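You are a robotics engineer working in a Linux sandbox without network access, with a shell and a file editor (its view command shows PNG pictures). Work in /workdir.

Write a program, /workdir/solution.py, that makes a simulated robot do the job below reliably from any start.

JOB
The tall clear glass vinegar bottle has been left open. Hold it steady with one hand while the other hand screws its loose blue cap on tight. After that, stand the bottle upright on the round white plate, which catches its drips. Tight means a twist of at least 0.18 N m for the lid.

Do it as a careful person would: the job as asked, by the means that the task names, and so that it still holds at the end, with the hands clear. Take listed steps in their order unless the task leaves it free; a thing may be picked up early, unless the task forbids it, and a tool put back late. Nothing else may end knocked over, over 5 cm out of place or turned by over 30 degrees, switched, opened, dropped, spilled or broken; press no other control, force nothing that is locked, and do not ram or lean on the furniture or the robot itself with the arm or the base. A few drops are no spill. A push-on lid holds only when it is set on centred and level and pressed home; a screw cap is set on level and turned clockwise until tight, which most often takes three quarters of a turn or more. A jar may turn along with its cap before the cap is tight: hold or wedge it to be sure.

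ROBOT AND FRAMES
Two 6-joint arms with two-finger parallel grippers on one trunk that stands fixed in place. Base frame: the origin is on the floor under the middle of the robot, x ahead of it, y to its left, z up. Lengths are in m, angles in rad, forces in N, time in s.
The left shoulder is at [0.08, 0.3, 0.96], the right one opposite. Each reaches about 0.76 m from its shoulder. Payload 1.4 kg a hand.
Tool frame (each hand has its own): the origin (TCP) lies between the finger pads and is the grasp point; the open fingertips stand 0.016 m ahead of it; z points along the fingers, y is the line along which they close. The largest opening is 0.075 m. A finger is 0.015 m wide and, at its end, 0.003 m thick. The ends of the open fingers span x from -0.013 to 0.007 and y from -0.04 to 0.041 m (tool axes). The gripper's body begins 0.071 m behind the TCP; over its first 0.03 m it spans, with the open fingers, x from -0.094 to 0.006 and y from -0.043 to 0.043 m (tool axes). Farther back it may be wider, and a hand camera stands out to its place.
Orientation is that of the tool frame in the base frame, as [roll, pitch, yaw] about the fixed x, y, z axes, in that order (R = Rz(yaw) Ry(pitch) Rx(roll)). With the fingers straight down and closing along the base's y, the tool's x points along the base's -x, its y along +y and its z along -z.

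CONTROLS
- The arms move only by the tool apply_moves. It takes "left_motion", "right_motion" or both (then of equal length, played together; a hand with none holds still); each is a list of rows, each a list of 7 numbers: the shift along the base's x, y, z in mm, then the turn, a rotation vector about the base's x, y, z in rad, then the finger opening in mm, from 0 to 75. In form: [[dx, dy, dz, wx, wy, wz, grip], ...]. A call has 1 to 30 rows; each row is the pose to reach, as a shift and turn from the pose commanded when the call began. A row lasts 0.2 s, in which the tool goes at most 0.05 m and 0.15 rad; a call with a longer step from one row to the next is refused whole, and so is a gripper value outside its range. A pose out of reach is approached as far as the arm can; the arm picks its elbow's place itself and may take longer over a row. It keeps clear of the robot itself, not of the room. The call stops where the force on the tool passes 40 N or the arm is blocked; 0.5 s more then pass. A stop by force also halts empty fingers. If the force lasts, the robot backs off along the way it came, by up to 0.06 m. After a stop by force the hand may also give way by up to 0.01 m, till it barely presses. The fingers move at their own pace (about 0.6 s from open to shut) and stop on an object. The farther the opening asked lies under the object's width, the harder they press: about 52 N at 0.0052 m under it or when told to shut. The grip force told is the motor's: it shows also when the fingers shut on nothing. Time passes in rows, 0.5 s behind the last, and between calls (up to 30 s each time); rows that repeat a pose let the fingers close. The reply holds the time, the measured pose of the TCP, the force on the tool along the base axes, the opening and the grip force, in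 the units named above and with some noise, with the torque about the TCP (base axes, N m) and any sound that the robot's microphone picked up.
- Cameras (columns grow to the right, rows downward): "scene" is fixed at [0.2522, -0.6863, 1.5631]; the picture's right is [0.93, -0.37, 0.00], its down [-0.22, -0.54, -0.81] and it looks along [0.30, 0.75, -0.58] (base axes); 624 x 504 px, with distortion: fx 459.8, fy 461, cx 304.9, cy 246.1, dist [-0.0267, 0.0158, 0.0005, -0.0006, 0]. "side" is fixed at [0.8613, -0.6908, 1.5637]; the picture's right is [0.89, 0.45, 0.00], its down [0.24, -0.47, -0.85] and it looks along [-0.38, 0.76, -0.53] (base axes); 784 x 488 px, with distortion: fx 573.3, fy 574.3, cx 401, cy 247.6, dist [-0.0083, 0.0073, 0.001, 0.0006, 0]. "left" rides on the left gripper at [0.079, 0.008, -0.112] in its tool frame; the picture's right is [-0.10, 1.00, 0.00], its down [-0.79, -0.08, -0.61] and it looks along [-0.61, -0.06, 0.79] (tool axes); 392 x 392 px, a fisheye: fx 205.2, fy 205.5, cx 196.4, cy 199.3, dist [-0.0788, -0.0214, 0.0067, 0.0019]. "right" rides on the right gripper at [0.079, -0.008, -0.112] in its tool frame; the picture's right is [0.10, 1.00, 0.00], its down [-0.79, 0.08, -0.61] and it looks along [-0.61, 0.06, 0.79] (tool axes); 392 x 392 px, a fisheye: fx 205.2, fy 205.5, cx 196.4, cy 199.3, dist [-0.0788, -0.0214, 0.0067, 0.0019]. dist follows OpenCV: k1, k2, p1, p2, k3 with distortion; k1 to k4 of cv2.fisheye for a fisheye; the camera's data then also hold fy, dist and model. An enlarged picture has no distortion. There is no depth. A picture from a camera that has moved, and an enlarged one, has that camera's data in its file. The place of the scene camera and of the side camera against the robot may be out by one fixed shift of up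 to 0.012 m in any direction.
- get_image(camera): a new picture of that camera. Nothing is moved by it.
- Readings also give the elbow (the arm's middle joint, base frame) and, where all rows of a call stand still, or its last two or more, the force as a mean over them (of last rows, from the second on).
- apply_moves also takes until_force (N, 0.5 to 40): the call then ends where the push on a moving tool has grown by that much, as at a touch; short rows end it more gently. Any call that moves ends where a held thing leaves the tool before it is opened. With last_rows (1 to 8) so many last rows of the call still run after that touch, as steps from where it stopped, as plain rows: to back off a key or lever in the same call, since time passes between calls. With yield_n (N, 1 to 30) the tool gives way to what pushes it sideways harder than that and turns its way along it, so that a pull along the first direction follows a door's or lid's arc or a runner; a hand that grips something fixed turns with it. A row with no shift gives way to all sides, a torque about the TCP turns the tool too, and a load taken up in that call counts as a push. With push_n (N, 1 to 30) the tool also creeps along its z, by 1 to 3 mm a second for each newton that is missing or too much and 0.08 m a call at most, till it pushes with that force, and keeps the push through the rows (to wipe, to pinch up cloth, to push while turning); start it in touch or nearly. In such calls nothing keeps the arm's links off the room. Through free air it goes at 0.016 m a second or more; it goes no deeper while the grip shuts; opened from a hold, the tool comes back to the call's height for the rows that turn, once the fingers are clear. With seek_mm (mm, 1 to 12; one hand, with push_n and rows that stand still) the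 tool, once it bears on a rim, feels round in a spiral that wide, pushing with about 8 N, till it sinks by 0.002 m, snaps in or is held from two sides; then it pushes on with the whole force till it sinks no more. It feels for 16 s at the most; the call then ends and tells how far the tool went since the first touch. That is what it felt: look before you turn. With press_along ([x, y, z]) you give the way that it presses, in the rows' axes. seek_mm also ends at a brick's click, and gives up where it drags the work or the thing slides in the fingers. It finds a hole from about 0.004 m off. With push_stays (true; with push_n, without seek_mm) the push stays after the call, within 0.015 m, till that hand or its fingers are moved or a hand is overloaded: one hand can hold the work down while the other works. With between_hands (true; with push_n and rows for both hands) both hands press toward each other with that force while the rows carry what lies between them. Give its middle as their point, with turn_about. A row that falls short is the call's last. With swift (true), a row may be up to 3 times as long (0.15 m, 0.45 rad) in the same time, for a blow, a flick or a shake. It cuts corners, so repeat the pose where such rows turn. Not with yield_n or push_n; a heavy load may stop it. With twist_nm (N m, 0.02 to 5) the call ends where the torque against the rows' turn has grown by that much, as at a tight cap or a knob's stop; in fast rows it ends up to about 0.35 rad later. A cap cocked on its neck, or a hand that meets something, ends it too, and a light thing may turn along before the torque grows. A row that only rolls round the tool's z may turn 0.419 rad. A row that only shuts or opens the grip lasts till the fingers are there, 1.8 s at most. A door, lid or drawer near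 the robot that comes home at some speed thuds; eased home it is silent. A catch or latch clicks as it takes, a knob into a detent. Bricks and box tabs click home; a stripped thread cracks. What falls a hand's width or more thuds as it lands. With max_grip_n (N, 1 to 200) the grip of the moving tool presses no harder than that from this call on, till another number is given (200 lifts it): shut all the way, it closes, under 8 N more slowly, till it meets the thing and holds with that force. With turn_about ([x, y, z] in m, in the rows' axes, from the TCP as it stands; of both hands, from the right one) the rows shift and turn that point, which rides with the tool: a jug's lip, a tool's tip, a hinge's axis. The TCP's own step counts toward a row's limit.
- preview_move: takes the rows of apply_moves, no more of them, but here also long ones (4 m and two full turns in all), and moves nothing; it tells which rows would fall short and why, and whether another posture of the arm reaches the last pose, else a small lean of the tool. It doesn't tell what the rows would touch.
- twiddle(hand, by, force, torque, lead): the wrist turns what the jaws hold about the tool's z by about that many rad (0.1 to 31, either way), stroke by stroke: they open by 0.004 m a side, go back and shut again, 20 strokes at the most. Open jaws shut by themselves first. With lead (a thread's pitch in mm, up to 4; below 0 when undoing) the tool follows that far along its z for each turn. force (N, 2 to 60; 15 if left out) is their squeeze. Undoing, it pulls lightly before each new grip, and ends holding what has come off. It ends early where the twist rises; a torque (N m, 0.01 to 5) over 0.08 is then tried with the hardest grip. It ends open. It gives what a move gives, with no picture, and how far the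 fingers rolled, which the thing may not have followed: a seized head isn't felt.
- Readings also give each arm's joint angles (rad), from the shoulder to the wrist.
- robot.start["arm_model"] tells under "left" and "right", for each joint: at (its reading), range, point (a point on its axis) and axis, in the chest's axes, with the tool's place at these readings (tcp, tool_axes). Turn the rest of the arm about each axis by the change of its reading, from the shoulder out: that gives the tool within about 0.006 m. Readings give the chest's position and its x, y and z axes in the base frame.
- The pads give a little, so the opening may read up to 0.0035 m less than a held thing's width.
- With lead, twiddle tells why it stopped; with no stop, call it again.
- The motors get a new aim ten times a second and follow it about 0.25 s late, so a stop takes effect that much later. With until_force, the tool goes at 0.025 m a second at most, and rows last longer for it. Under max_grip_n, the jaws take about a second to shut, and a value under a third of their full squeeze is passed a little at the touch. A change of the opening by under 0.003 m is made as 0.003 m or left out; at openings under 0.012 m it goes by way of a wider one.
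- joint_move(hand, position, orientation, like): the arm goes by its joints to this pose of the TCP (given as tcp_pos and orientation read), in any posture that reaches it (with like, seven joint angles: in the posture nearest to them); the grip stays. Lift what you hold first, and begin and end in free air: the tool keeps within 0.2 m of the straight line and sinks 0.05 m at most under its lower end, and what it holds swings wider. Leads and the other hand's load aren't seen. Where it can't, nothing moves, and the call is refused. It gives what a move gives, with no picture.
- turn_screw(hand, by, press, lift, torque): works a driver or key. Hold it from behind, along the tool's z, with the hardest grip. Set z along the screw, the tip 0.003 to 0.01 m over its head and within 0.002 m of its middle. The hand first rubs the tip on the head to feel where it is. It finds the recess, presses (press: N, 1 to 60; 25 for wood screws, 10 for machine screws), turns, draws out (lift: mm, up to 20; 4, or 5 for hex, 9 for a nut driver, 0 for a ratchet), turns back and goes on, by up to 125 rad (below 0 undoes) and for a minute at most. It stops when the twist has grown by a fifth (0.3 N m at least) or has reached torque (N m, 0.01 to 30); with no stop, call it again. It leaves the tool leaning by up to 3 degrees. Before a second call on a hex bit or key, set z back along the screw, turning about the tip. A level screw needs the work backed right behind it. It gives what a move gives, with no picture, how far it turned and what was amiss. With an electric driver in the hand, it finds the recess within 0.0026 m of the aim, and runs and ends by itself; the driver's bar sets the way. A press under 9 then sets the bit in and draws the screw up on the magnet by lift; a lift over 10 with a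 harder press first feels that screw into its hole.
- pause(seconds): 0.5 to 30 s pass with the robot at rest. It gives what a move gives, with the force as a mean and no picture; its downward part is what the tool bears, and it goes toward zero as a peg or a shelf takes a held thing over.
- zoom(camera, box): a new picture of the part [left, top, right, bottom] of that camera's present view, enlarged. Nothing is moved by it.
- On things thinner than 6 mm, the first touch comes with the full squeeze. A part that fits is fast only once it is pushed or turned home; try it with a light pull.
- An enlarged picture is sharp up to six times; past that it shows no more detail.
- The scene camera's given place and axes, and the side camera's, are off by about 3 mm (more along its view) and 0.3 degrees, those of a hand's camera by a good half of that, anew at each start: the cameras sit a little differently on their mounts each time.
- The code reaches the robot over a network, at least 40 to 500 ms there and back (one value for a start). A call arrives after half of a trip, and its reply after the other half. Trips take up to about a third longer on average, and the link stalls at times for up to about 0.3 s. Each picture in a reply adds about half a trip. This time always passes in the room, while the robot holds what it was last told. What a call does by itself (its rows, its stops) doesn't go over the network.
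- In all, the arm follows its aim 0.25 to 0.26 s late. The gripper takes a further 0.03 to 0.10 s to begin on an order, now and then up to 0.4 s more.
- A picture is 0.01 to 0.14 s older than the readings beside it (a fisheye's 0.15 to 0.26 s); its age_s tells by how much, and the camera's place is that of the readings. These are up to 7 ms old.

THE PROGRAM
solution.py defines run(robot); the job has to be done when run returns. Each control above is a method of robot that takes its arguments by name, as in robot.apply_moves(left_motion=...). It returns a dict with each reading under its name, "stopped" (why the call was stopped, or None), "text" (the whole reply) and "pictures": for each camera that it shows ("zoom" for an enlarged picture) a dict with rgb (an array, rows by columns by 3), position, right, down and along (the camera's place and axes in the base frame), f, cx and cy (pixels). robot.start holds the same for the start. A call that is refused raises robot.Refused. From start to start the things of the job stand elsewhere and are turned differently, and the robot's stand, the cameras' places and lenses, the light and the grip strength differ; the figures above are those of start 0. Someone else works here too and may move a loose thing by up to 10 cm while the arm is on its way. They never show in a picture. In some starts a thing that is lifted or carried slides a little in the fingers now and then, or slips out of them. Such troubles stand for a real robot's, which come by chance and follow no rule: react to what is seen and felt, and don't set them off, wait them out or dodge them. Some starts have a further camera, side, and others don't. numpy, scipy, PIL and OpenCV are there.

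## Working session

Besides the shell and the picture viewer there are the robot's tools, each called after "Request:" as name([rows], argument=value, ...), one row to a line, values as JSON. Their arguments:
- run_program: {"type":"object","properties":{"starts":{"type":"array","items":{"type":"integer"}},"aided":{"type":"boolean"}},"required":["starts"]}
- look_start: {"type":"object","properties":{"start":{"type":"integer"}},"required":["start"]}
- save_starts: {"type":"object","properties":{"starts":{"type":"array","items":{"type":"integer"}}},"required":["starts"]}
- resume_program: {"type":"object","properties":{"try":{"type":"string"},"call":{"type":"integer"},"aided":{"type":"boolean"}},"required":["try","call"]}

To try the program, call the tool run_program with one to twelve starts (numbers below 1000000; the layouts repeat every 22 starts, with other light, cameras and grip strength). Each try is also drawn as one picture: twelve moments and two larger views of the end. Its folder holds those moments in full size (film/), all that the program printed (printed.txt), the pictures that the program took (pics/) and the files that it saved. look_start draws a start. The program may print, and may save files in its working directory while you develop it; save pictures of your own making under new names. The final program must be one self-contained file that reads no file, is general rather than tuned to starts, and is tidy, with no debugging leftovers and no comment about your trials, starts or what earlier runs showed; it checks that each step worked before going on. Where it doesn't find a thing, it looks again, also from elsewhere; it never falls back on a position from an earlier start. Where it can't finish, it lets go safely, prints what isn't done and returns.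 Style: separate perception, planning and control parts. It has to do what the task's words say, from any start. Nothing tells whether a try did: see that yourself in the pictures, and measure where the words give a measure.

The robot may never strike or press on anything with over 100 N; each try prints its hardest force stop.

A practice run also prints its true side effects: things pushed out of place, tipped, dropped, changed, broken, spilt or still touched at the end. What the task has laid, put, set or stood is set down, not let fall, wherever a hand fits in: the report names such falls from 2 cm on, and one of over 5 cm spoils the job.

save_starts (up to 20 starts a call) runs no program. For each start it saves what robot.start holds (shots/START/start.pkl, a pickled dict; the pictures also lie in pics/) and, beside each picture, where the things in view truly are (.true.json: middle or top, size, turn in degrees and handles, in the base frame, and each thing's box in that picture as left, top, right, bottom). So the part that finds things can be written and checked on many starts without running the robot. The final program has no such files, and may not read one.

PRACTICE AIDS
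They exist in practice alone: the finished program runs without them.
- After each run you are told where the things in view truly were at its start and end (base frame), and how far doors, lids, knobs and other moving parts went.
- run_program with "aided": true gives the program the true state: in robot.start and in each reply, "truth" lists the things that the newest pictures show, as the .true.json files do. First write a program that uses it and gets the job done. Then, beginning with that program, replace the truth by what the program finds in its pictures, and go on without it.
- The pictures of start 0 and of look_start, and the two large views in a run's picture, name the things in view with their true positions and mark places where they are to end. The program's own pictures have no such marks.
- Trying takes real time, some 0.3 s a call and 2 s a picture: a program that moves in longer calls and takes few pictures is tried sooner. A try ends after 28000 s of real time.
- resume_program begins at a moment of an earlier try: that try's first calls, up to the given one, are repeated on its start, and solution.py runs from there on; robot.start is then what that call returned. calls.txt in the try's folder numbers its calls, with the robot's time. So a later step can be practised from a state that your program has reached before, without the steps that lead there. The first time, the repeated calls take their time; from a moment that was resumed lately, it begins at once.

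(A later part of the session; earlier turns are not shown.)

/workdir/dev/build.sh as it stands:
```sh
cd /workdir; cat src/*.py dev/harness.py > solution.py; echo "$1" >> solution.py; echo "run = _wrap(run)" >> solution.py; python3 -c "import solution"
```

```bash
        say("clasp", self.heading, tilt, self.width, self.reading("gripper_force"), "tilt", self.tilt, self.tilt_error, "bias", mm(self.bias))

    def hover(self, foot, heading):
        """Bring the bottle's foot to a point in the air: first to that height, then across.

        An arm that sags too far under the load counts as blocked once it is there.
        It then lets the bottle sink on to what is below, so that has to be flat.
        """
        for _ in range(3):
            risen = self.placing(self.held_foot * FLAT + foot[2] * UP, self.heading)
            self.heading = heading
            try:
                self.move(self.placing(foot, heading), self.pivot, self.weight * UP, [risen],
                          speed=0.07, turning=0.25, ease=True, free=False)
            except Blocked:
                self.move(rest=3, free=False)
                self.check_grip()
                say("SANK", mm(self.held_foot - foot))
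                return
            short = foot[2] - self.held_foot[2]
            say("carry", mm(self.held_foot - foot), round(self.weight, 1), "lead", mm(self.aim.origin - self.read_pose.origin), mm(self.aim.origin - self.pose.origin), dg(length(turn_between(self.aim.axes, self.pose.axes))))
            self.weight = float(np.clip(self.weight + 0.7 * short / self.softness, 2.0, 8.0))
            self.check_grip()
            if abs(foot[2] - self.held_foot[2]) < 0.005:
                return

    def carry(self, place, heading):
        """Take the bottle to just over a place on the counter or the plate."""
        self.check_grip()
        start, end = (point * FLAT + self.floor * UP for point in (self.held_foot, place))
        height = plan_carry_height(start, end, self.obstacles(PLATE, CAP)) * UP
        if self.held_foot[2] < (start + height)[2] - 0.008:
            self.hover(start + height, self.heading)
        self.hover(end + height, heading)

    def set_down(self, rise):
        """Lower the bottle on to what is `rise` above the counter, and open the hand.  Gives its pose."""
        foot = self.held_foot * FLAT + (self.floor + rise) * UP
        self.move(self.placing(foot - 0.004 * UP, self.heading), self.pivot, speed=0.025, free=False)
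        self.move(self.placing(self.held_foot, self.heading), force=ZERO, free=False, rest=1)
        self.check_grip()
        say("down", mm(self.held_foot - foot))
        if self.held_foot[2] > foot[2] + 0.008:
            raise Setback("something is in the bottle's way")
        bottle, self.held = self.pose.carry(self.held), None
        self.open(WIDE_OPEN)
        bottle = self.see_bottle(bottle)
        self.stood_at = bottle.foot(self.PIVOT_HEIGHT)
        self.scene.note(BOTTLE, self.stood_at - self.bias)
        return bottle

    def steady(self, other):
        """Hold the bottle standing where the other hand can work on its neck."""
        cap = self.place_of(CAP) if "cap" in self.scene.places else None
        if self.held is None:
            self.take_bottle(can_work_at(self, other, self.place_of(BOTTLE), HOLDING_HEADING, cap))
        bottle = self.held_foot
        if length(bottle - self.stood_at) > 0.005 or not can_work_at(self, other, bottle, self.heading, cap):
            spot = plan_work_spot(self, other, self.stood_at, cap, self.edge, self.obstacles(PLATE, CAP))
            say("work spot", spot, bottle)
            self.carry(needed(spot, "there is no room to work on the bottle"), HOLDING_HEADING)
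            self.clasp(self.set_down(0.0), HOLDING_TILT, (0.0,))
        self.move(force=self.press(1.5), free=False)
        self.scene.note(BOTTLE, self.held_foot - self.bias)

    def align_with_scene(self):
        """Renew the bias by where the fixed cameras see the capped bottle's top."""
        cap = self.held_foot + CAP_SEAT * UP
        seen = self.scene.see(CAP, cap - self.bias + (self.scene.height - self.floor) * UP)
        if seen is not None:
            self.bias = (cap - seen) * FLAT
        say("aligned", mm(self.bias), seen is not None)

    def withdraw(self):
        """Open the hand, which holds nothing, and take it home."""
        self.held = None
        if self.opening != WIDE_OPEN:
            self.open(WIDE_OPEN)
        if self.pose.origin[0] > 0.42:
            self.move(backed_off(self.pose, 0.08, 0.005), speed=0.04)
        self.go_to_lookout()

    def put_back(self):
        """Stand the bottle where it last stood, and let go."""
        if self.grips:
            if length(self.held_foot - self.stood_at) > 0.005:
                self.carry(self.stood_at, self.heading)
            self.set_down(self.stood_at[2] - self.floor)
        self.withdraw()


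class CapState(Enum):
    """How far the cap has come; the values tell what is then still undone."""
    LOOSE = "the cap is not on the bottle"
    IN_HAND = "the cap has not been set on the bottle"
    ON_NECK = "the cap is not tight"
    TIGHT = ""


class CapHand(Hand):
    """The right hand: fetches the cap and screws it on."""

    PIVOT_HEIGHT = 0.004
    CARRYING_SQUEEZE, SCREWING_SQUEEZE = 20, 35     # N
    GRIP_OVER_RING = 0.017
    FIRM_TWIST = 0.37                   # N m: twice what is asked, as the joints' friction blurs the readings
    SEATED_GAP = 0.0052                 # the most that a screwed-down cap's foot is seen above the ring

    def __init__(self, link, scene):
        super().__init__(link, "right", scene)
        self.cap = CapState.LOOSE
        self.heading = None             # at which the strokes begin
        self.taken_from = None          # the grip with which the cap was lifted off the counter

    @property
    def grips(self):
        return self.opening == 0 and 0.026 < self.width < 0.035

    def pinch(self, squeeze):
        self.shut(squeeze)
        say("pinch", self.width, self.reading("gripper_force"))
        if not self.grips:
            raise Setback("the fingers missed the cap")

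    # --- Fetching the cap -------------------------------------------------------------

    def steep_grip(self, cap):
        return plan_steep_grip(self, cap, self.obstacles(BOTTLE, PLATE))

    def level_grip(self, cap):
        return plan_level_grip(self, cap, self.edge, self.obstacles(BOTTLE, PLATE))

    def can_get_at_cap(self):
        return bool(self.level_grip(self.place_of(CAP)) or self.steep_grip(self.place_of(CAP)))

    def well_above(self, pose):
        """Far enough from a pose near the counter that the doubt about the hand's height does no harm."""
        return backed_off(pose, 0.055, 0.03 + 2 * self.calibration.doubt(self.joints_for(pose))[2])

    def bring_cap_to_edge(self):
        """Fetch the cap with a steep grip, and lay it down where a level hand can take it."""
        self.opening = CAP_OPEN
        self.watch(CAP, 0.008)
        self.sight(CAP)
        if self.level_grip(self.calibration.foot):
            return
        cap, grip = self.home_in(CAP, lambda foot: needed(self.steep_grip(foot), "no grip on the cap is free"),
                                 [lambda grip: self.well_above(backed_off(grip, 0.005, 0.018)),
                                  lambda grip: backed_off(grip, 0.005, 0.018)])
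        foot = cap.foot(CAP.middle)
        place = needed(plan_staging(self, grip, foot, self.edge, self.obstacles(BOTTLE, PLATE)),
                       "there is no room for the cap near the edge")
        say("steep", heading_of(grip), tilt_of(grip), place, "bias", mm(self.bias))
        self.settle(grip, speed=0.04, rest=1)
        self.pinch(self.CARRYING_SQUEEZE)
        grip = self.pose
        self.move(grip.shifted(CARRY_HEIGHT * UP), speed=0.04)
        self.settle(grip.shifted(place - foot + CARRY_HEIGHT * UP), tolerance=0.004, tries=2, speed=0.08)
        if not self.grips:
            raise Setback("the cap has left the hand")
        self.move(grip.shifted(place - foot - 0.002 * UP), force=self.press(1.5), speed=0.03, free=False, rest=1)
        self.scene.note(CAP, place - self.bias)
        self.open(CAP_OPEN)
        self.move(backed_off(self.pose, 0.015, 0.03), speed=0.05, rest=1)
        self.watch(CAP, 0.004)
        self.scene.note(CAP, needed(self.sight(CAP), "the cap is not where it was laid").origin - self.bias)

    def take_cap(self):
        """Lift the cap from near the edge with a level hand."""
        def looking_down(grip):
            return Pose(backed_off(grip, 0.015, 0.035).origin, grip.axes @ rotation([0, np.radians(20), 0]))

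        cap, grip = self.home_in(CAP, lambda foot: needed(self.level_grip(foot), "the cap is too far from the edge"),
                                 [lambda grip: self.well_above(looking_down(grip)), looking_down])
        self.move(grip.shifted(0.012 * UP), speed=0.05)
        self.settle(grip, speed=0.04, rest=1)
        self.pinch(self.CARRYING_SQUEEZE)
        self.taken_from, self.tilt = self.pose, LEVEL_TILT
        self.held = self.pose.relative(Pose.upright(cap.foot(CAP.middle)))
        self.cap = CapState.IN_HAND
        del self.scene.places["cap"]
        self.move(self.pose.shifted(0.09 * UP), speed=0.08, rest=1)
        self.check_grip(self.camera.look(self.camera.box_on(self.held_foot + CAP.middle * UP, 0.032)))

    def check_grip(self, view):
        """See how the cap now lies in the fingers, for it may have slid or tipped."""
        sighting = fit_around(view, HELD_CAP, self.pose.carry(self.held), 0.006)
        say("in hand", mm(self.pose.relative(sighting.pose).origin), round(tilt_of(self.pose.relative(sighting.pose)), 1), dg(sighting.pose.axis[:2]), round(sighting.support, 2), self.width)
        if not self.grips or sighting.support < HELD_CAP.least_support:
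            raise Setback("the cap is not seen in the hand")
        self.held = self.pose.relative(sighting.pose)
        if abs(tilt_of(self.held) - self.tilt) > 1.5:
            self.tilt += 0.7 * (tilt_of(self.held) - self.tilt)
        if abs(self.tilt - LEVEL_TILT) > 10:
            self.put_back()
            raise Setback("the cap has tipped in the fingers")

    # --- Setting it on ----------------------------------------------------------------

    def see_neck(self, span):
        """The bottle's foot, by the ring on its neck, and the picture that shows the neck."""
        foot = self.calibration.foot
        for span in (span, span + 0.02):
            view = self.camera.look(self.camera.box_on(foot + BOTTLE_HEIGHT * UP, 0.03 + span))
            sighting = fit_around(view, RING, Pose.upright(foot), span)
            say("ring", round(sighting.support, 2))
            if sighting.support > RING.least_support:
                eye = self.pose.relative(view.pose)
                foot = self.learn_from(RING, sighting).foot(RING_HEIGHT)
                view.pose = self.pose.carry(eye)
                return foot, view
        raise Setback("the bottle's neck is not seen")

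    def come_to_neck(self):
        """Go to before and above the bottle's mouth.  Gives the bottle's foot."""
        self.watch(BOTTLE, 0.012)
        self.heading = plan_strokes(self, self.calibration.foot) or 56
        grip = grip_on(self.calibration.foot, BOTTLE_HEIGHT + 0.04, self.heading - STROKE, LEVEL_TILT)
        self.move(backed_off(grip, 0.065, 0.0), rest=1)
        return self.see_neck(0.03)[0]

    def aim_cap(self, span):
        """The middle of the bottle's mouth, with the held cap seen anew in the same picture."""
        foot, view = self.see_neck(span)
        self.check_grip(view)
        say("  cap - mouth", mm(self.held_foot - foot - BOTTLE_HEIGHT * UP), "true", None if not TRUTH else mm(true_foot("cap") - true_foot("bottle") - BOTTLE_HEIGHT * UP), TRUTH.get("lid", {}).get("tilt"), TRUTH.get("vinegar bottle", {}).get("tilt"))
        return foot + BOTTLE_HEIGHT * UP

    def set_cap_on(self):
        """Centre the cap over the mouth and lower it; where it lands on the rim, lift it and aim anew."""
        mouth = self.come_to_neck() + BOTTLE_HEIGHT * UP
        above = self.placing(mouth + 0.025 * UP, self.heading - STROKE)
        self.move(self.placing(mouth + 0.014 * UP, self.heading), self.pivot, via=[above], rest=1)
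        mouth, allowance = self.aim_cap(0.011), ZERO
        for _ in range(8):
            for _ in range(3):
                self.settle(self.placing(mouth + allowance + 0.004 * UP, self.heading), 0.0008, 2, self.pivot,
                            speed=0.03, rest=1)
                mouth = self.aim_cap(0.006)
                if length((self.held_foot - mouth - allowance) * FLAT) < 0.0008:
                    break
            self.move(self.placing(mouth + allowance - 0.01 * UP, self.heading), self.pivot, speed=0.015, free=False)
            self.move(force=self.press(2.0), free=False, rest=1)
            mouth = self.aim_cap(0.006)
            if self.held_foot[2] < mouth[2] - 0.006:
                self.cap = CapState.ON_NECK
                return
            say("RIM")
            allowance = np.clip(allowance - 0.5 * (self.held_foot - mouth) * FLAT, -0.0015, 0.0015)
            self.move(self.pose.shifted(0.008 * UP), force=ZERO, speed=0.03, free=False)
        raise Setback("the cap does not go over the neck")

    # --- Screwing ---------------------------------------------------------------------

    def reach_round_cap(self, heading):
        """Swing the open fingers round the cap on the neck.  Gives the gap between the cap and the ring."""
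        self.held = None
        self.open(STROKE_OPEN)
        foot = self.calibration.foot
        for _ in range(3):
            grip = grip_on(foot, RING_HEIGHT + self.GRIP_OVER_RING, heading, LEVEL_TILT)
            self.move(grip, grip.local(foot + RING_HEIGHT * UP) * [0, 0, 1], turning=0.4, speed=0.03, rest=1)
            foot, view = self.see_neck(0.008)
            grip = grip_on(foot, RING_HEIGHT + self.GRIP_OVER_RING, heading, LEVEL_TILT)
            if length(self.pose.origin - grip.origin) < 0.003:
                break
        cap = fit_around(view, HELD_CAP, Pose.upright(foot + (CAP_SEAT + 0.002) * UP), 0.005)
        say("regrip", mm(self.pose.origin - grip.origin), "cap", mm(cap.pose.origin - foot - RING_HEIGHT * UP), dg(cap.pose.axis[:2]), round(cap.support, 2), TRUTH.get("lid", {}).get("yaw"))
        if cap.support < HELD_CAP.least_support:
            self.cap = CapState.LOOSE
            raise Setback("the cap is not on the neck")
        self.held, self.tilt = self.pose.relative(Pose.upright(cap.pose.foot(CAP.middle))), LEVEL_TILT
        return cap.pose.foot(CAP.middle)[2] - foot[2] - RING_HEIGHT

    def grip_cap_on_neck(self):
        self.pinch(self.SCREWING_SQUEEZE)
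        self.held = self.held.shifted(-self.pivot * [0, 1, 0])

    def stroke(self, holder, push, twist):
        """Turn the cap clockwise, in small steps once it resists.  Gives the twist that both wrists then feel."""
        foot, turned, twists = self.held_foot, 0, [0.0]
        while turned < STROKE and twists[-1] < 1.35 * self.FIRM_TWIST and np.mean(twists[-2:]) < self.FIRM_TWIST:
            turned = min(turned + (3 if max(twist, twists[-1]) > 0.16 else 8), STROKE)
            self.move(self.placing(foot, self.heading - turned), self.pivot, self.press(push), turning=0.3, free=False)
            twists.append((self.reading("moment")[2] - holder.reading("moment")[2]) / 2)
        say("stroke", turned, np.round(twists, 2), self.reading("moment")[2], holder.reading("moment")[2], self.width)
        if not holder.grips:
            raise Setback("the bottle has left the hand")
        return max(twists[-1], np.mean(twists[-2:]))

    def screw_cap_tight(self, holder):
        """Turn the cap till it resists firmly.  One that does so before it is down is askew, and comes off again."""
        if not self.grips:
            foot = self.come_to_neck()
            self.move(backed_off(grip_on(foot, RING_HEIGHT + self.GRIP_OVER_RING, self.heading, LEVEL_TILT), 0.05, 0.0))
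            self.reach_round_cap(self.heading)
            self.grip_cap_on_neck()
        twist = 0.0
        for strokes in range(1, 11):
            twist = self.stroke(holder, 2.0 if strokes < 3 else 0.8, twist)
            gap = self.reach_round_cap(self.heading)
            if twist >= self.FIRM_TWIST:
                if gap < self.SEATED_GAP:
                    self.cap = CapState.TIGHT
                    return
                break
            self.grip_cap_on_neck()
        self.take_cap_off(strokes + 1)
        raise Setback("the cap did not run down its thread")

    def take_cap_off(self, strokes):
        last = self.heading - STROKE + 10
        for _ in range(strokes + 1):
            self.reach_round_cap(last)
            self.grip_cap_on_neck()
            self.move(self.placing(self.held_foot, self.heading), self.pivot, turning=0.3, free=False)
        foot = self.held_foot
        self.move(self.placing(foot + 0.025 * UP, self.heading), self.pivot, speed=0.02, free=False, rest=1)
        if self.held_foot[2] > foot[2] + 0.012 and self.grips:
            self.cap = CapState.IN_HAND

    # --- Leaving ----------------------------------------------------------------------

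    def withdraw(self):
        """Take the hand home, with the cap if it is carrying that."""
        if self.cap is CapState.IN_HAND and not self.grips:
            self.cap = CapState.LOOSE
        if self.cap is not CapState.IN_HAND:
            self.held = None
            self.open(CAP_OPEN)
        if self.pose.origin[0] > 0.42:
            beside_cap = self.cap in (CapState.ON_NECK, CapState.TIGHT)
            self.move(backed_off(self.pose, 0.07, 0.03), via=[] if beside_cap else [self.pose.shifted(0.025 * UP)],
                      force=ZERO, speed=0.06)
        self.go_to_lookout()

    def put_back(self):
        """Lay a carried cap where it was taken from, and go home."""
        if self.cap is CapState.IN_HAND and self.grips:
            self.withdraw()
            self.move(self.taken_from.shifted(0.09 * UP))
            foot = self.taken_from.origin * FLAT + self.calibration.foot[2] * UP
            self.move(self.placing(foot, heading_of(self.taken_from)), force=self.press(1.0), speed=0.04, free=False)
            self.cap = CapState.LOOSE
        self.withdraw()


# ======================================================================================
# The job
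# ======================================================================================


class Job:
    """The steps in their order.  After a setback, `carry_on` takes up what is still undone."""

    def __init__(self, robot):
        link = Link(robot)
        self.scene = Scene([Camera(robot, name) for name in ("scene", "side") if name in robot.start["pictures"]])
        self.left, self.right = BottleHand(link, self.scene), CapHand(link, self.scene)
        self.steadied = False

    @property
    def undone(self):
        return " and ".join(filter(None, [self.right.cap.value, "the bottle is not known to stand on the plate"]))

    def get_ready(self):
        scene, hands = self.scene, (self.left, self.right)
        scene.survey()
        views = [camera.look() for camera in scene.cameras]
        for hand in hands:
            hand.unfold()
        if len(scene.places) < 2:
            scene.survey()
        height = needed(scene.height, "no camera shows the things")
        edge = counter_edge(views + [camera.look() for camera in scene.cameras], height)
        scene.edge = needed(edge or counter_edge([hand.camera.look() for hand in hands], height),
                            "the counter's edge is not seen")
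        for hand in hands:
            hand.calibration.watch([0.0, 0.0, height], 0.006)
        say("ready", scene.height, scene.edge, scene.places, [mm(camera.shift) for camera in scene.cameras])

    def search(self, shape):
        """Find a thing; if need be, look with the free hands from other places, which also unblocks the view."""
        hands = [hand for hand in (self.right, self.left) if hand.held is None]
        if self.scene.locate(shape):
            return
        for lookout in range(len(Hand.LOOKOUTS)):
            for hand in hands:
                hand.withdraw() if lookout == 0 else hand.go_to_lookout(lookout)
            if self.scene.locate(shape, [hand.camera for hand in hands]):
                return
        raise Setback(f"the {shape.name} is not found")

    def steady_bottle(self):
        if self.left.held is None:
            self.search(BOTTLE)
        self.scene.locate(PLATE)
        self.left.steady(self.right)
        self.steadied = True

    def close_bottle(self):
        right = self.right
        if right.cap is CapState.LOOSE:
            self.search(CAP)
            if not right.can_get_at_cap():
                self.steady_bottle()
            right.bring_cap_to_edge()
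        if not self.steadied:
            self.steady_bottle()
        if right.cap is CapState.LOOSE:
            right.take_cap()
        if right.cap is CapState.IN_HAND:
            right.set_cap_on()
        right.screw_cap_tight(self.left)
        right.withdraw()

    def stand_bottle_on_plate(self):
        left, scene = self.left, self.scene
        if left.held is None:
            self.search(BOTTLE)
            left.take_bottle(stays=False)
        for _ in range(5):
            left.align_with_scene()
            scene.locate(PLATE)
            plate = left.place_of(PLATE) * FLAT + left.floor * UP
            say("plate", plate, mm(left.held_foot - plate))
            if length((left.held_foot - plate) * FLAT) < 0.011:
                break
            left.carry(plate, needed(plan_heading_at(left, plate, left.heading, left.tilt), "the plate is out of reach"))
        else:
            raise Setback("the bottle does not come over the plate")
        left.set_down(PLATE_FLOOR)
        left.withdraw()
        self.check_bottle_on_plate()

    def check_bottle_on_plate(self):
        scene = self.scene
        scene.locate(PLATE)
        floor = scene.places["plate"] + PLATE_FLOOR * UP
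        for shape, height in ((BOTTLE, 0.0), (CAP, CAP_SEAT)):
            seen = scene.see(shape, floor + height * UP)
            if seen is not None:
                say("final", shape.name, mm(seen - floor))
                if length((seen - floor) * FLAT) < 0.025:
                    return
                raise Setback("the bottle is off the plate's middle")
        raise Setback("the bottle is not seen standing on the plate")

    def carry_on(self):
        if self.scene.edge is None:
            self.get_ready()
        for shape in (BOTTLE, PLATE):
            if shape.name not in self.scene.places:
                self.search(shape)
        if self.right.cap is not CapState.TIGHT:
            self.close_bottle()
        self.stand_bottle_on_plate()

    def recover(self):
        """Take the hands out of the way, but for one that has the bottle."""
        if self.scene.edge is not None:
            self.steadied = False
            self.right.withdraw()
            if not self.left.grips:
                self.left.withdraw()


ATTEMPTS = 8


def run(robot):
    job, setback = Job(robot), None
    for _ in range(ATTEMPTS):
        try:
            if setback:
                job.recover()
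            job.carry_on()
            print("Done: the cap is tight and the bottle stands on the plate.")
            return
        except (Setback, robot.Refused) as trouble:
            setback = trouble
            print(f"Setback: {setback}.")
            say("SETBACK", traceback.format_exc()[-600:])
    for hand in (job.right, job.left):
        try:
            hand.put_back()
        except (Setback, robot.Refused) as trouble:
            print(f"The {hand.side} hand could not be freed: {trouble}.")
    print(f"Not done: {job.undone}.")
E
sed -i "s/NAMES = dict(cap='lid',/NAMES = dict(cap='lid', held='lid',/" dev/harness.py
sed -i 's/SH={s.name:s for s in(CAP,RING,BOTTLE,LABEL,PLATE)}/SH={s.name:s for s in(CAP,HELD_CAP,RING,BOTTLE,LABEL,PLATE)}/' dev/show.py
sed -n '/def look(self/,/^    def box_on/p' src/b_perception.py; sh dev/build.sh && echo built
```

```text
    def look(self, box=None):
        """A new picture, of the whole view or of a box in it."""
        if box:
            picture = self.robot.zoom(camera=self.name, box=box)["pictures"]["zoom"]
        else:
            picture = self.picture = self.robot.get_image(camera=self.name)["pictures"][self.name]
            self.gains = white_balance(picture)
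        if self.arm:
            self.mount = self.arm.read_pose.relative(camera_pose(picture))
            return View(picture, self.gains, self.pose)
        return View(picture, self.gains, camera_pose(picture).shifted(self.shift))

    def box_on(self, centre, radius):
built
```

```bash
cd /workdir && sh dev/build.sh && wc -l src/*.py solution.py && cat src/a_base.py src/e_job.py
```

```text
   113 src/a_base.py
   473 src/b_perception.py
   239 src/c_planning.py
   236 src/d_control.py
   654 src/e_job.py
  1782 solution.py
  3497 total
"""Screw the blue cap on to the vinegar bottle, then stand the bottle on the white plate.

The right hand fetches the cap and screws it on in strokes while the left hand holds the
bottle; the left hand then carries the bottle to the plate.  Both hands grip from the side,
because the arms cannot point straight down over the counter.

Parts: geometry, perception, planning, control and the job itself.
"""
from dataclasses import dataclass
from enum import Enum
from typing import Callable

import cv2
import numpy as np
from scipy.ndimage import maximum_filter1d
from scipy.spatial.transform import Rotation

# ======================================================================================
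# Geometry
# ======================================================================================

UP = np.array([0.0, 0.0, 1.0])
FLAT = np.array([1.0, 1.0, 0.0])
ZERO = np.zeros(3)

# The things, in metres from the middle of their foot.  A profile lists (radius, height).
CAP_PROFILE = [(0.0158, 0.0), (0.0158, 0.001), (0.01513, 0.0156), (0.01457, 0.0169), (0.0133, 0.0174)]
CAP_RADIUS, CAP_HEIGHT = 0.016, 0.018
RING_PROFILE = [(0.01543, 0.2129), (0.01531, 0.2172)]  # the blue ring under the bottle's thread
RING_HEIGHT, CAP_SEAT = 0.215, 0.2187  # of the ring's middle, and of the tight cap's foot
BOTTLE_RADIUS, BOTTLE_HEIGHT = 0.033, 0.233
LABEL_RADIUS, LABEL_BOTTOM, LABEL_TOP, LABEL_HALF_SPAN = 0.0324, 0.02, 0.123, np.radians(115)
PANEL_FROM, PANEL_TO = np.radians(61), np.radians(109)  # white panels on both sides of the label's middle
PLATE_RADIUS, PLATE_HEIGHT, PLATE_FLOOR = 0.0997, 0.0195, 0.006
COUNTER_THICKNESS = 0.04


def unit(vector):
    return vector / np.linalg.norm(vector, axis=-1, keepdims=True)


def length(vector):
    return float(np.linalg.norm(vector))


def rotation(rotation_vector):
    return Rotation.from_rotvec(rotation_vector).as_matrix()


def turn_between(old_axes, new_axes):
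    return Rotation.from_matrix(new_axes @ old_axes.T).as_rotvec()


def angle_between(first, second):
    return float(np.arctan2(length(np.cross(first, second)), first @ second))


def circle(radius, angles, height):
    return np.stack(np.broadcast_arrays(radius * np.cos(angles), radius * np.sin(angles), height), -1)


def box_corners(low, high):
    return np.array(np.meshgrid(*zip(low, high))).reshape(3, -1).T


def axes_around(axis, toward):
    """Axes whose z is `axis` and whose x points as nearly as it can along `toward`."""
    x = unit(toward - axis * (toward @ axis))
    return np.column_stack([x, np.cross(axis, x), axis])


@dataclass
class Pose:
    origin: np.ndarray
    axes: np.ndarray

    @classmethod
    def upright(cls, origin, yaw=0.0):
        return cls(np.array(origin, float), rotation(yaw * UP))

    @property
    def axis(self):
        return self.axes[:, 2]

    @property
    def lean(self):
        return angle_between(self.axis, UP)

    def at(self, height):
        return self.origin + height * self.axis

    def place(self, points):
        return self.origin + points @ self.axes.T

    def local(self, points):
        return (points - self.origin) @ self.axes

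    def carry(self, pose):
        return Pose(self.place(pose.origin), self.axes @ pose.axes)

    def relative(self, pose):
        return Pose(self.local(pose.origin), self.axes.T @ pose.axes)

    def foot(self, height):
        """Where the origin would be if the thing were set upright about its point at `height`."""
        return self.at(height) - height * UP

    def shifted(self, shift):
        return Pose(self.origin + shift, self.axes)

    def facing(self, point):
        return Pose(self.origin, axes_around(self.axis, point - self.origin))



# ======================================================================================
# The hands' skills
# ======================================================================================


class Hand(Arm):
    """An arm that aims by its own camera."""

    LOOKOUTS = [(0.38, 0.31, 1.1), (0.38, 0.2, 1.16), (0.34, 0.38, 1.06)]  # the left hand's; the first is home
    PIVOT_HEIGHT = 0.0                  # the point of a held thing's axis that moves are about

    def __init__(self, link, side, scene):
        super().__init__(link, side)
        self.scene, self.camera = scene, Camera(link.robot, side, self)
        self.mirror = 1 if side == "left" else -1
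        self.bias = ZERO                # where this hand finds things, less where the scene has them
        self.held = None                # the held thing's pose in the tool's frame
        self.tilt = LEVEL_TILT          # the tool's tilt at which the held thing is upright

    @property
    def edge(self):
        return self.scene.edge + self.bias[0]

    def place_of(self, shape):
        return self.scene.places[shape.name] + self.bias

    def obstacles(self, *shapes):
        heights = {"bottle": BOTTLE_HEIGHT, "cap": CAP_HEIGHT, "plate": PLATE_HEIGHT}
        return [Obstacle(self.place_of(shape), shape.breadth, heights[shape.name])
                for shape in shapes if shape.name in self.scene.places]

    @property
    def pivot(self):
        return self.held.at(self.PIVOT_HEIGHT)

    @property
    def held_foot(self):
        return self.pose.carry(self.held).foot(self.PIVOT_HEIGHT)

    def placing(self, foot, heading):
        """The tool's pose at which the held thing is upright with its foot at `foot`."""
        axes = tool_axes(heading, self.tilt)
        return Pose(foot + self.PIVOT_HEIGHT * UP - axes @ self.pivot, axes)

    def go_to_lookout(self, index=0):
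        place = np.array(self.LOOKOUTS[index]) * [1, self.mirror, 1]
        self.move(Pose(place, tool_axes(-20 * self.mirror, 58)), force=ZERO, rest=1)

    def unfold(self):
        """Rise in front of the counter, and turn the camera toward it."""
        if tilt_of(self.pose) < 30:
            self.move(Pose(self.pose.origin * FLAT + [-0.01, 0.0, 1.0], tool_axes(0, 5)))
        self.go_to_lookout()

    def watch(self, shape, spread):
        self.calibration.watch(self.place_of(shape)[:2], spread)

    def learn_from(self, shape, sighting):
        """Calibrate by a sighting, and give the thing's pose as it is then reckoned."""
        in_tool = self.pose.relative(sighting.pose)
        distance = length(in_tool.at(shape.middle) - self.camera.mount.origin)
        self.calibration.learn(self.joints, in_tool, shape.middle, 0.001 + 0.06 * distance ** 2,
                               0.02 if shape is BOTTLE else 0.05)
        return self.pose.carry(in_tool)

    def sight(self, shape):
        """The pose of the watched thing, looked for where it should be and then around there, or None."""
        spread = 3 * self.calibration.doubt(self.joints) + 0.008
        for wider in (0.0, 0.13):
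            sighting = self.camera.find(shape, self.calibration.foot, spread + wider * FLAT)
            if sighting:
                return self.learn_from(shape, sighting)
        return None

    def home_in(self, shape, plan, standoffs):
        """Near the watched thing in steps, with a look at each.  Gives its pose and the planned grip."""
        foot, last = self.calibration.foot, len(standoffs) - 1
        grip = plan(foot)
        stage = last if length(self.pose.origin - grip.origin) < 0.06 else 0
        for _ in range(3 * len(standoffs) + 2):
            self.settle(standoffs[stage](grip), tolerance=0.006, tries=2, rest=1)
            thing = needed(self.sight(shape), f"the {self.side} hand lost sight of the {shape.name}")
            shift, foot = thing.foot(shape.middle) - foot, thing.foot(shape.middle)
            if length((foot - self.scene.places[shape.name]) * FLAT) < 0.035:
                self.bias = (foot - self.scene.places[shape.name]) * FLAT
            self.scene.note(shape, foot - self.bias)
            if length(shift * FLAT) > 0.03:
                say("MOVED", shape.name, mm(shift))
                self.move(backed_off(self.pose, 0.04 * stage, 0.03))
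                grip, stage = plan(foot), 0
                continue
            grip = plan(foot) if stage == 0 else grip.shifted(shift)
            if stage == last and length(shift) < 0.006:
                return thing, grip
            stage = min(stage + 1, last)
        raise Setback(f"the {shape.name} could not be pinned down")


class BottleHand(Hand):
    """The left hand: takes, steadies and carries the bottle."""

    PIVOT_HEIGHT = BOTTLE_GRIP_HEIGHT
    FULL_SQUEEZE = 200

    def __init__(self, link, scene):
        super().__init__(link, "left", scene)
        self.weight = 4.0               # N; corrected with each lift
        self.heading = HOLDING_HEADING
        self.tilt_error = 0.0           # of the held bottle's lean as the camera sees it
        self.floor = None               # the counter's height by this hand's reckoning
        self.stood_at = None            # where the bottle was last seen or set standing

    @property
    def grips(self):
        return self.held is not None and 0.056 < self.width < 0.07

    def see_bottle(self, expected):
        """The pose of a bottle that is between the fingers or just before them."""
        view = self.camera.look()
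        sighting = fit(view, LABEL, expected, 0.008)
        if sighting.support < LABEL.least_support + 0.2:
            sighting = max(sighting, fit(view, LABEL, expected, 0.025), key=lambda other: other.support)
        say("bottle in hand", mm(self.pose.local(sighting.pose.at(BOTTLE_GRIP_HEIGHT))), dg(sighting.pose.axis[:2]), round(sighting.support, 2), "foot", sighting.pose.foot(BOTTLE_GRIP_HEIGHT), "true", true_foot("bottle"), TRUTH.get("vinegar bottle", {}).get("tilt"))
        if sighting.support < LABEL.least_support:
            raise Setback("the bottle is not between the fingers")
        return sighting.pose

    def check_grip(self):
        """See how the bottle now lies in the fingers, for it may have slid."""
        if not self.grips:
            raise Setback("the bottle has left the hand")
        self.held = self.pose.relative(self.see_bottle(self.pose.carry(self.held)))
        self.tilt = tilt_of(self.held) + self.tilt_error

    def take_bottle(self, stays):
        def plan(foot):
            grip = plan_bottle_grip(self, foot, self.obstacles(PLATE, CAP), stays)
            return needed(grip, "no grip on the bottle is free")

        self.watch(BOTTLE, 0.008)
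        standoffs = [lambda grip, back=back, up=up: backed_off(grip, back, up)
                     for back, up in ((0.19, 0.07), (0.12, 0.025), (0.065, 0.005))]
        bottle, grip = self.home_in(BOTTLE, plan, standoffs)
        self.heading = heading_of(grip)
        self.clasp(bottle, tilt_of(grip), (0.036, 0.0))
        on_plate = length((self.stood_at - self.place_of(PLATE)) * FLAT) < PLATE_RADIUS
        self.floor = self.stood_at[2] - PLATE_FLOOR * on_plate

    def clasp(self, bottle, tilt, standoffs):
        """Slide the open fingers round the standing bottle, centre them and shut them."""
        for back in standoffs:
            grip = grip_on(bottle.foot(self.PIVOT_HEIGHT), BOTTLE_GRIP_HEIGHT, self.heading, tilt)
            self.settle(backed_off(grip, back, 0.0), tolerance=0.002, tries=2, speed=0.04, rest=1)
            bottle = self.see_bottle(bottle)
        aside = self.pose.local(bottle.at(self.PIVOT_HEIGHT))[1]
        if abs(aside) > 0.002:
            self.settle(self.pose.shifted(aside * self.pose.axes[:, 1]), tries=2, speed=0.02)
        self.shut(self.FULL_SQUEEZE)
        self.held = self.pose.relative(bottle)
        self.check_grip()
        self.tilt_error = float(np.clip(tilt_of(self.pose) - tilt_of(self.held), -2.5, 2.5))
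        self.tilt = tilt_of(self.held) + self.tilt_error
        self.stood_at = self.held_foot
        say("clasp", self.heading, tilt, self.width, self.reading("gripper_force"), "tilt", self.tilt, self.tilt_error, "bias", mm(self.bias))

    def hover(self, foot, heading):
        """Bring the bottle's foot to a point in the air: first to that height, then across.

        An arm that sags too far under the load counts as blocked once it is there.
        It then lets the bottle sink on to what is below, so that has to be flat.
        """
        for _ in range(3):
            risen = self.placing(self.held_foot * FLAT + foot[2] * UP, self.heading)
            self.heading = heading
            try:
                self.move(self.placing(foot, heading), self.pivot, self.weight * UP, [risen],
                          speed=0.07, turning=0.25, ease=True, free=False)
            except Blocked:
                self.move(rest=3, free=False)
                self.check_grip()
                say("SANK", mm(self.held_foot - foot))
                return
            short = foot[2] - self.held_foot[2]
            say("carry", mm(self.held_foot - foot), round(self.weight, 1), "lead", mm(self.aim.origin - self.read_pose.origin), mm(self.aim.origin - self.pose.origin), dg(length(turn_between(self.aim.axes, self.pose.axes))))
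            self.weight = float(np.clip(self.weight + 0.7 * short / self.softness, 2.0, 8.0))
            self.check_grip()
            if abs(foot[2] - self.held_foot[2]) < 0.005:
                return

    def carry(self, place, heading):
        """Take the bottle to just over a place on the counter or the plate."""
        self.check_grip()
        start, end = (point * FLAT + self.floor * UP for point in (self.held_foot, place))
        height = plan_carry_height(start, end, self.obstacles(PLATE, CAP)) * UP
        if self.held_foot[2] < (start + height)[2] - 0.008:
            self.hover(start + height, self.heading)
        self.hover(end + height, heading)

    def set_down(self, rise):
        """Lower the bottle on to what is `rise` above the counter, and open the hand.  Gives its pose."""
        foot = self.held_foot * FLAT + (self.floor + rise) * UP
        self.move(self.placing(foot - 0.004 * UP, self.heading), self.pivot, speed=0.025, free=False)
        self.move(self.placing(self.held_foot, self.heading), force=ZERO, free=False, rest=1)
        self.check_grip()
        say("down", mm(self.held_foot - foot))
        if self.held_foot[2] > foot[2] + 0.008:
            raise Setback("something is in the bottle's way")
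        bottle, self.held = self.pose.carry(self.held), None
        self.open(WIDE_OPEN)
        bottle = self.see_bottle(bottle)
        self.stood_at = bottle.foot(self.PIVOT_HEIGHT)
        self.scene.note(BOTTLE, self.stood_at - self.bias)
        return bottle

    def steady(self, other):
        """Hold the bottle standing where the other hand can work on its neck."""
        cap = self.place_of(CAP) if "cap" in self.scene.places else None
        if self.held is None:
            self.take_bottle(can_work_at(self, other, self.place_of(BOTTLE), HOLDING_HEADING, cap))
< truncated lines 343-463 >
...SQUEEZE)
        self.taken_from, self.tilt = self.pose, LEVEL_TILT
        self.held = self.pose.relative(Pose.upright(cap.foot(CAP.middle)))
        self.cap = CapState.IN_HAND
        del self.scene.places["cap"]
        self.move(self.pose.shifted(0.09 * UP), speed=0.08, rest=1)
        self.check_grip(self.camera.look(self.camera.box_on(self.held_foot + CAP.middle * UP, 0.032)))

    def check_grip(self, view):
        """See how the cap now lies in the fingers, for it may have slid or tipped."""
        sighting = fit_around(view, HELD_CAP, self.pose.carry(self.held), 0.006)
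        say("in hand", mm(self.pose.relative(sighting.pose).origin), round(tilt_of(self.pose.relative(sighting.pose)), 1), dg(sighting.pose.axis[:2]), round(sighting.support, 2), self.width)
        if not self.grips or sighting.support < HELD_CAP.least_support:
            raise Setback("the cap is not seen in the hand")
        self.held = self.pose.relative(sighting.pose)
        if abs(tilt_of(self.held) - self.tilt) > 1.5:
            self.tilt += 0.7 * (tilt_of(self.held) - self.tilt)
        if abs(self.tilt - LEVEL_TILT) > 10:
            self.put_back()
            raise Setback("the cap has tipped in the fingers")

    # --- Setting it on ----------------------------------------------------------------

    def see_neck(self, span):
        """The bottle's foot, by the ring on its neck, and the picture that shows the neck."""
        foot = self.calibration.foot
        for span in (span, span + 0.02):
            view = self.camera.look(self.camera.box_on(foot + BOTTLE_HEIGHT * UP, 0.03 + span))
            sighting = fit_around(view, RING, Pose.upright(foot), span)
            say("ring", round(sighting.support, 2))
            if sighting.support > RING.least_support:
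                eye = self.pose.relative(view.pose)
                foot = self.learn_from(RING, sighting).foot(RING_HEIGHT)
                view.pose = self.pose.carry(eye)
                return foot, view
        raise Setback("the bottle's neck is not seen")

    def come_to_neck(self):
        """Go to before and above the bottle's mouth.  Gives the bottle's foot."""
        self.watch(BOTTLE, 0.012)
        self.heading = plan_strokes(self, self.calibration.foot) or 56
        grip = grip_on(self.calibration.foot, BOTTLE_HEIGHT + 0.04, self.heading - STROKE, LEVEL_TILT)
        self.move(backed_off(grip, 0.065, 0.0), rest=1)
        return self.see_neck(0.03)[0]

    def aim_cap(self, span):
        """The middle of the bottle's mouth, with the held cap seen anew in the same picture."""
        foot, view = self.see_neck(span)
        self.check_grip(view)
        say("  cap - mouth", mm(self.held_foot - foot - BOTTLE_HEIGHT * UP), "true", None if not TRUTH else mm(true_foot("cap") - true_foot("bottle") - BOTTLE_HEIGHT * UP), TRUTH.get("lid", {}).get("tilt"), TRUTH.get("vinegar bottle", {}).get("tilt"))
        return foot + BOTTLE_HEIGHT * UP

    def set_cap_on(self):
        """Centre the cap over the mouth and lower it; where it lands on the rim, lift it and aim anew."""
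        mouth = self.come_to_neck() + BOTTLE_HEIGHT * UP
        above = self.placing(mouth + 0.025 * UP, self.heading - STROKE)
        self.move(self.placing(mouth + 0.014 * UP, self.heading), self.pivot, via=[above], rest=1)
        mouth, allowance = self.aim_cap(0.011), ZERO
        for _ in range(8):
            for _ in range(3):
                self.settle(self.placing(mouth + allowance + 0.004 * UP, self.heading), 0.0008, 2, self.pivot,
                            speed=0.03, rest=1)
                mouth = self.aim_cap(0.006)
                if length((self.held_foot - mouth - allowance) * FLAT) < 0.0008:
                    break
            self.move(self.placing(mouth + allowance - 0.01 * UP, self.heading), self.pivot, speed=0.015, free=False)
            self.move(force=self.press(2.0), free=False, rest=1)
            mouth = self.aim_cap(0.006)
            if self.held_foot[2] < mouth[2] - 0.006:
                self.cap = CapState.ON_NECK
                return
            say("RIM")
            allowance = np.clip(allowance - 0.5 * (self.held_foot - mouth) * FLAT, -0.0015, 0.0015)
            self.move(self.pose.shifted(0.008 * UP), force=ZERO, speed=0.03, free=False)
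        raise Setback("the cap does not go over the neck")

    # --- Screwing ---------------------------------------------------------------------

    def reach_round_cap(self, heading):
        """Swing the open fingers round the cap on the neck.  Gives the gap between the cap and the ring."""
        self.held = None
        self.open(STROKE_OPEN)
        foot = self.calibration.foot
        for _ in range(3):
            grip = grip_on(foot, RING_HEIGHT + self.GRIP_OVER_RING, heading, LEVEL_TILT)
            self.move(grip, grip.local(foot + RING_HEIGHT * UP) * [0, 0, 1], turning=0.4, speed=0.03, rest=1)
            foot, view = self.see_neck(0.008)
            grip = grip_on(foot, RING_HEIGHT + self.GRIP_OVER_RING, heading, LEVEL_TILT)
            if length(self.pose.origin - grip.origin) < 0.003:
                break
        cap = fit_around(view, HELD_CAP, Pose.upright(foot + (CAP_SEAT + 0.002) * UP), 0.005)
        say("regrip", mm(self.pose.origin - grip.origin), "cap", mm(cap.pose.origin - foot - RING_HEIGHT * UP), dg(cap.pose.axis[:2]), round(cap.support, 2), TRUTH.get("lid", {}).get("yaw"))
        if cap.support < HELD_CAP.least_support:
            self.cap = CapState.LOOSE
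            raise Setback("the cap is not on the neck")
        self.held, self.tilt = self.pose.relative(Pose.upright(cap.pose.foot(CAP.middle))), LEVEL_TILT
        return cap.pose.foot(CAP.middle)[2] - foot[2] - RING_HEIGHT

    def grip_cap_on_neck(self):
        self.pinch(self.SCREWING_SQUEEZE)
        self.held = self.held.shifted(-self.pivot * [0, 1, 0])

    def stroke(self, holder, push, twist):
        """Turn the cap clockwise, in small steps once it resists.  Gives the twist that both wrists then feel."""
        foot, turned, twists = self.held_foot, 0, [0.0]
        while turned < STROKE and twists[-1] < 1.35 * self.FIRM_TWIST and np.mean(twists[-2:]) < self.FIRM_TWIST:
            turned = min(turned + (3 if max(twist, twists[-1]) > 0.16 else 8), STROKE)
            self.move(self.placing(foot, self.heading - turned), self.pivot, self.press(push), turning=0.3, free=False)
            twists.append((self.reading("moment")[2] - holder.reading("moment")[2]) / 2)
        say("stroke", turned, np.round(twists, 2), self.reading("moment")[2], holder.reading("moment")[2], self.width)
        if not holder.grips:
            raise Setback("the bottle has left the hand")
        return max(twists[-1], np.mean(twists[-2:]))

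    def screw_cap_tight(self, holder):
        """Turn the cap till it resists firmly.  One that does so before it is down is askew, and comes off again."""
        if not self.grips:
            foot = self.come_to_neck()
            self.move(backed_off(grip_on(foot, RING_HEIGHT + self.GRIP_OVER_RING, self.heading, LEVEL_TILT), 0.05, 0.0))
            self.reach_round_cap(self.heading)
            self.grip_cap_on_neck()
        twist = 0.0
        for strokes in range(1, 11):
            twist = self.stroke(holder, 2.0 if strokes < 3 else 0.8, twist)
            gap = self.reach_round_cap(self.heading)
            if twist >= self.FIRM_TWIST:
                if gap < self.SEATED_GAP:
                    self.cap = CapState.TIGHT
                    return
                break
            self.grip_cap_on_neck()
        self.take_cap_off(strokes + 1)
        raise Setback("the cap did not run down its thread")

    def take_cap_off(self, strokes):
        last = self.heading - STROKE + 10
        for _ in range(strokes + 1):
            self.reach_round_cap(last)
            self.grip_cap_on_neck()
            self.move(self.placing(self.held_foot, self.heading), self.pivot, turning=0.3, free=False)
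        foot = self.held_foot
        self.move(self.placing(foot + 0.025 * UP, self.heading), self.pivot, speed=0.02, free=False, rest=1)
        if self.held_foot[2] > foot[2] + 0.012 and self.grips:
            self.cap = CapState.IN_HAND

    # --- Leaving ----------------------------------------------------------------------

    def withdraw(self):
        """Take the hand home, with the cap if it is carrying that."""
        if self.cap is CapState.IN_HAND and not self.grips:
            self.cap = CapState.LOOSE
        if self.cap is not CapState.IN_HAND:
            self.held = None
            self.open(CAP_OPEN)
        if self.pose.origin[0] > 0.42:
            beside_cap = self.cap in (CapState.ON_NECK, CapState.TIGHT)
            self.move(backed_off(self.pose, 0.07, 0.03), via=[] if beside_cap else [self.pose.shifted(0.025 * UP)],
                      force=ZERO, speed=0.06)
        self.go_to_lookout()

    def put_back(self):
        """Lay a carried cap where it was taken from, and go home."""
        if self.cap is CapState.IN_HAND and self.grips:
            self.withdraw()
            self.move(self.taken_from.shifted(0.09 * UP))
            foot = self.taken_from.origin * FLAT + self.calibration.foot[2] * UP
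            self.move(self.placing(foot, heading_of(self.taken_from)), force=self.press(1.0), speed=0.04, free=False)
            self.cap = CapState.LOOSE
        self.withdraw()


# ======================================================================================
# The job
# ======================================================================================


class Job:
    """The steps in their order.  After a setback, `carry_on` takes up what is still undone."""

    def __init__(self, robot):
        link = Link(robot)
        self.scene = Scene([Camera(robot, name) for name in ("scene", "side") if name in robot.start["pictures"]])
        self.left, self.right = BottleHand(link, self.scene), CapHand(link, self.scene)
        self.steadied = False

    @property
    def undone(self):
        return " and ".join(filter(None, [self.right.cap.value, "the bottle is not known to stand on the plate"]))

    def get_ready(self):
        scene, hands = self.scene, (self.left, self.right)
        scene.survey()
        views = [camera.look() for camera in scene.cameras]
        for hand in hands:
            hand.unfold()
        if len(scene.places) < 2:
            scene.survey()
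        height = needed(scene.height, "no camera shows the things")
        edge = counter_edge(views + [camera.look() for camera in scene.cameras], height)
        scene.edge = needed(edge or counter_edge([hand.camera.look() for hand in hands], height),
                            "the counter's edge is not seen")
        for hand in hands:
            hand.calibration.watch([0.0, 0.0, height], 0.006)
        say("ready", scene.height, scene.edge, scene.places, [mm(camera.shift) for camera in scene.cameras])

    def search(self, shape):
        """Find a thing; if need be, look with the free hands from other places, which also unblocks the view."""
        hands = [hand for hand in (self.right, self.left) if hand.held is None]
        if self.scene.locate(shape):
            return
        for lookout in range(len(Hand.LOOKOUTS)):
            for hand in hands:
                hand.withdraw() if lookout == 0 else hand.go_to_lookout(lookout)
            if self.scene.locate(shape, [hand.camera for hand in hands]):
                return
        raise Setback(f"the {shape.name} is not found")

    def steady_bottle(self):
        if self.left.held is None:
            self.search(BOTTLE)
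        self.scene.locate(PLATE)
        self.left.steady(self.right)
        self.steadied = True

    def close_bottle(self):
        right = self.right
        if right.cap is CapState.LOOSE:
            self.search(CAP)
            if not right.can_get_at_cap():
                self.steady_bottle()
            right.bring_cap_to_edge()
        if not self.steadied:
            self.steady_bottle()
        if right.cap is CapState.LOOSE:
            right.take_cap()
        if right.cap is CapState.IN_HAND:
            right.set_cap_on()
        right.screw_cap_tight(self.left)
        right.withdraw()

    def stand_bottle_on_plate(self):
        left, scene = self.left, self.scene
        if left.held is None:
            self.search(BOTTLE)
            left.take_bottle(stays=False)
        for _ in range(5):
            left.align_with_scene()
            scene.locate(PLATE)
            plate = left.place_of(PLATE) * FLAT + left.floor * UP
            say("plate", plate, mm(left.held_foot - plate))
            if length((left.held_foot - plate) * FLAT) < 0.011:
                break
            left.carry(plate, needed(plan_heading_at(left, plate, left.heading, left.tilt), "the plate is out of reach"))
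        else:
            raise Setback("the bottle does not come over the plate")
        left.set_down(PLATE_FLOOR)
        left.withdraw()
        self.check_bottle_on_plate()

    def check_bottle_on_plate(self):
        scene = self.scene
        scene.locate(PLATE)
        floor = scene.places["plate"] + PLATE_FLOOR * UP
        for shape, height in ((BOTTLE, 0.0), (CAP, CAP_SEAT)):
            seen = scene.see(shape, floor + height * UP)
            if seen is not None:
                say("final", shape.name, mm(seen - floor))
                if length((seen - floor) * FLAT) < 0.025:
                    return
                raise Setback("the bottle is off the plate's middle")
        raise Setback("the bottle is not seen standing on the plate")

    def carry_on(self):
        if self.scene.edge is None:
            self.get_ready()
        for shape in (BOTTLE, PLATE):
            if shape.name not in self.scene.places:
                self.search(shape)
        if self.right.cap is not CapState.TIGHT:
            self.close_bottle()
        self.stand_bottle_on_plate()

    def recover(self):
        """Take the hands out of the way, but for one that has the bottle."""
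        if self.scene.edge is not None:
            self.steadied = False
            self.right.withdraw()
            if not self.left.grips:
                self.left.withdraw()


ATTEMPTS = 8


def run(robot):
    job, setback = Job(robot), None
    for _ in range(ATTEMPTS):
        try:
            if setback:
                job.recover()
            job.carry_on()
            print("Done: the cap is tight and the bottle stands on the plate.")
            return
        except (Setback, robot.Refused) as trouble:
            setback = trouble
            print(f"Setback: {setback}.")
            say("SETBACK", traceback.format_exc()[-600:])
    for hand in (job.right, job.left):
        try:
            hand.put_back()
        except (Setback, robot.Refused) as trouble:
            print(f"The {hand.side} hand could not be freed: {trouble}.")
    print(f"Not done: {job.undone}.")
```

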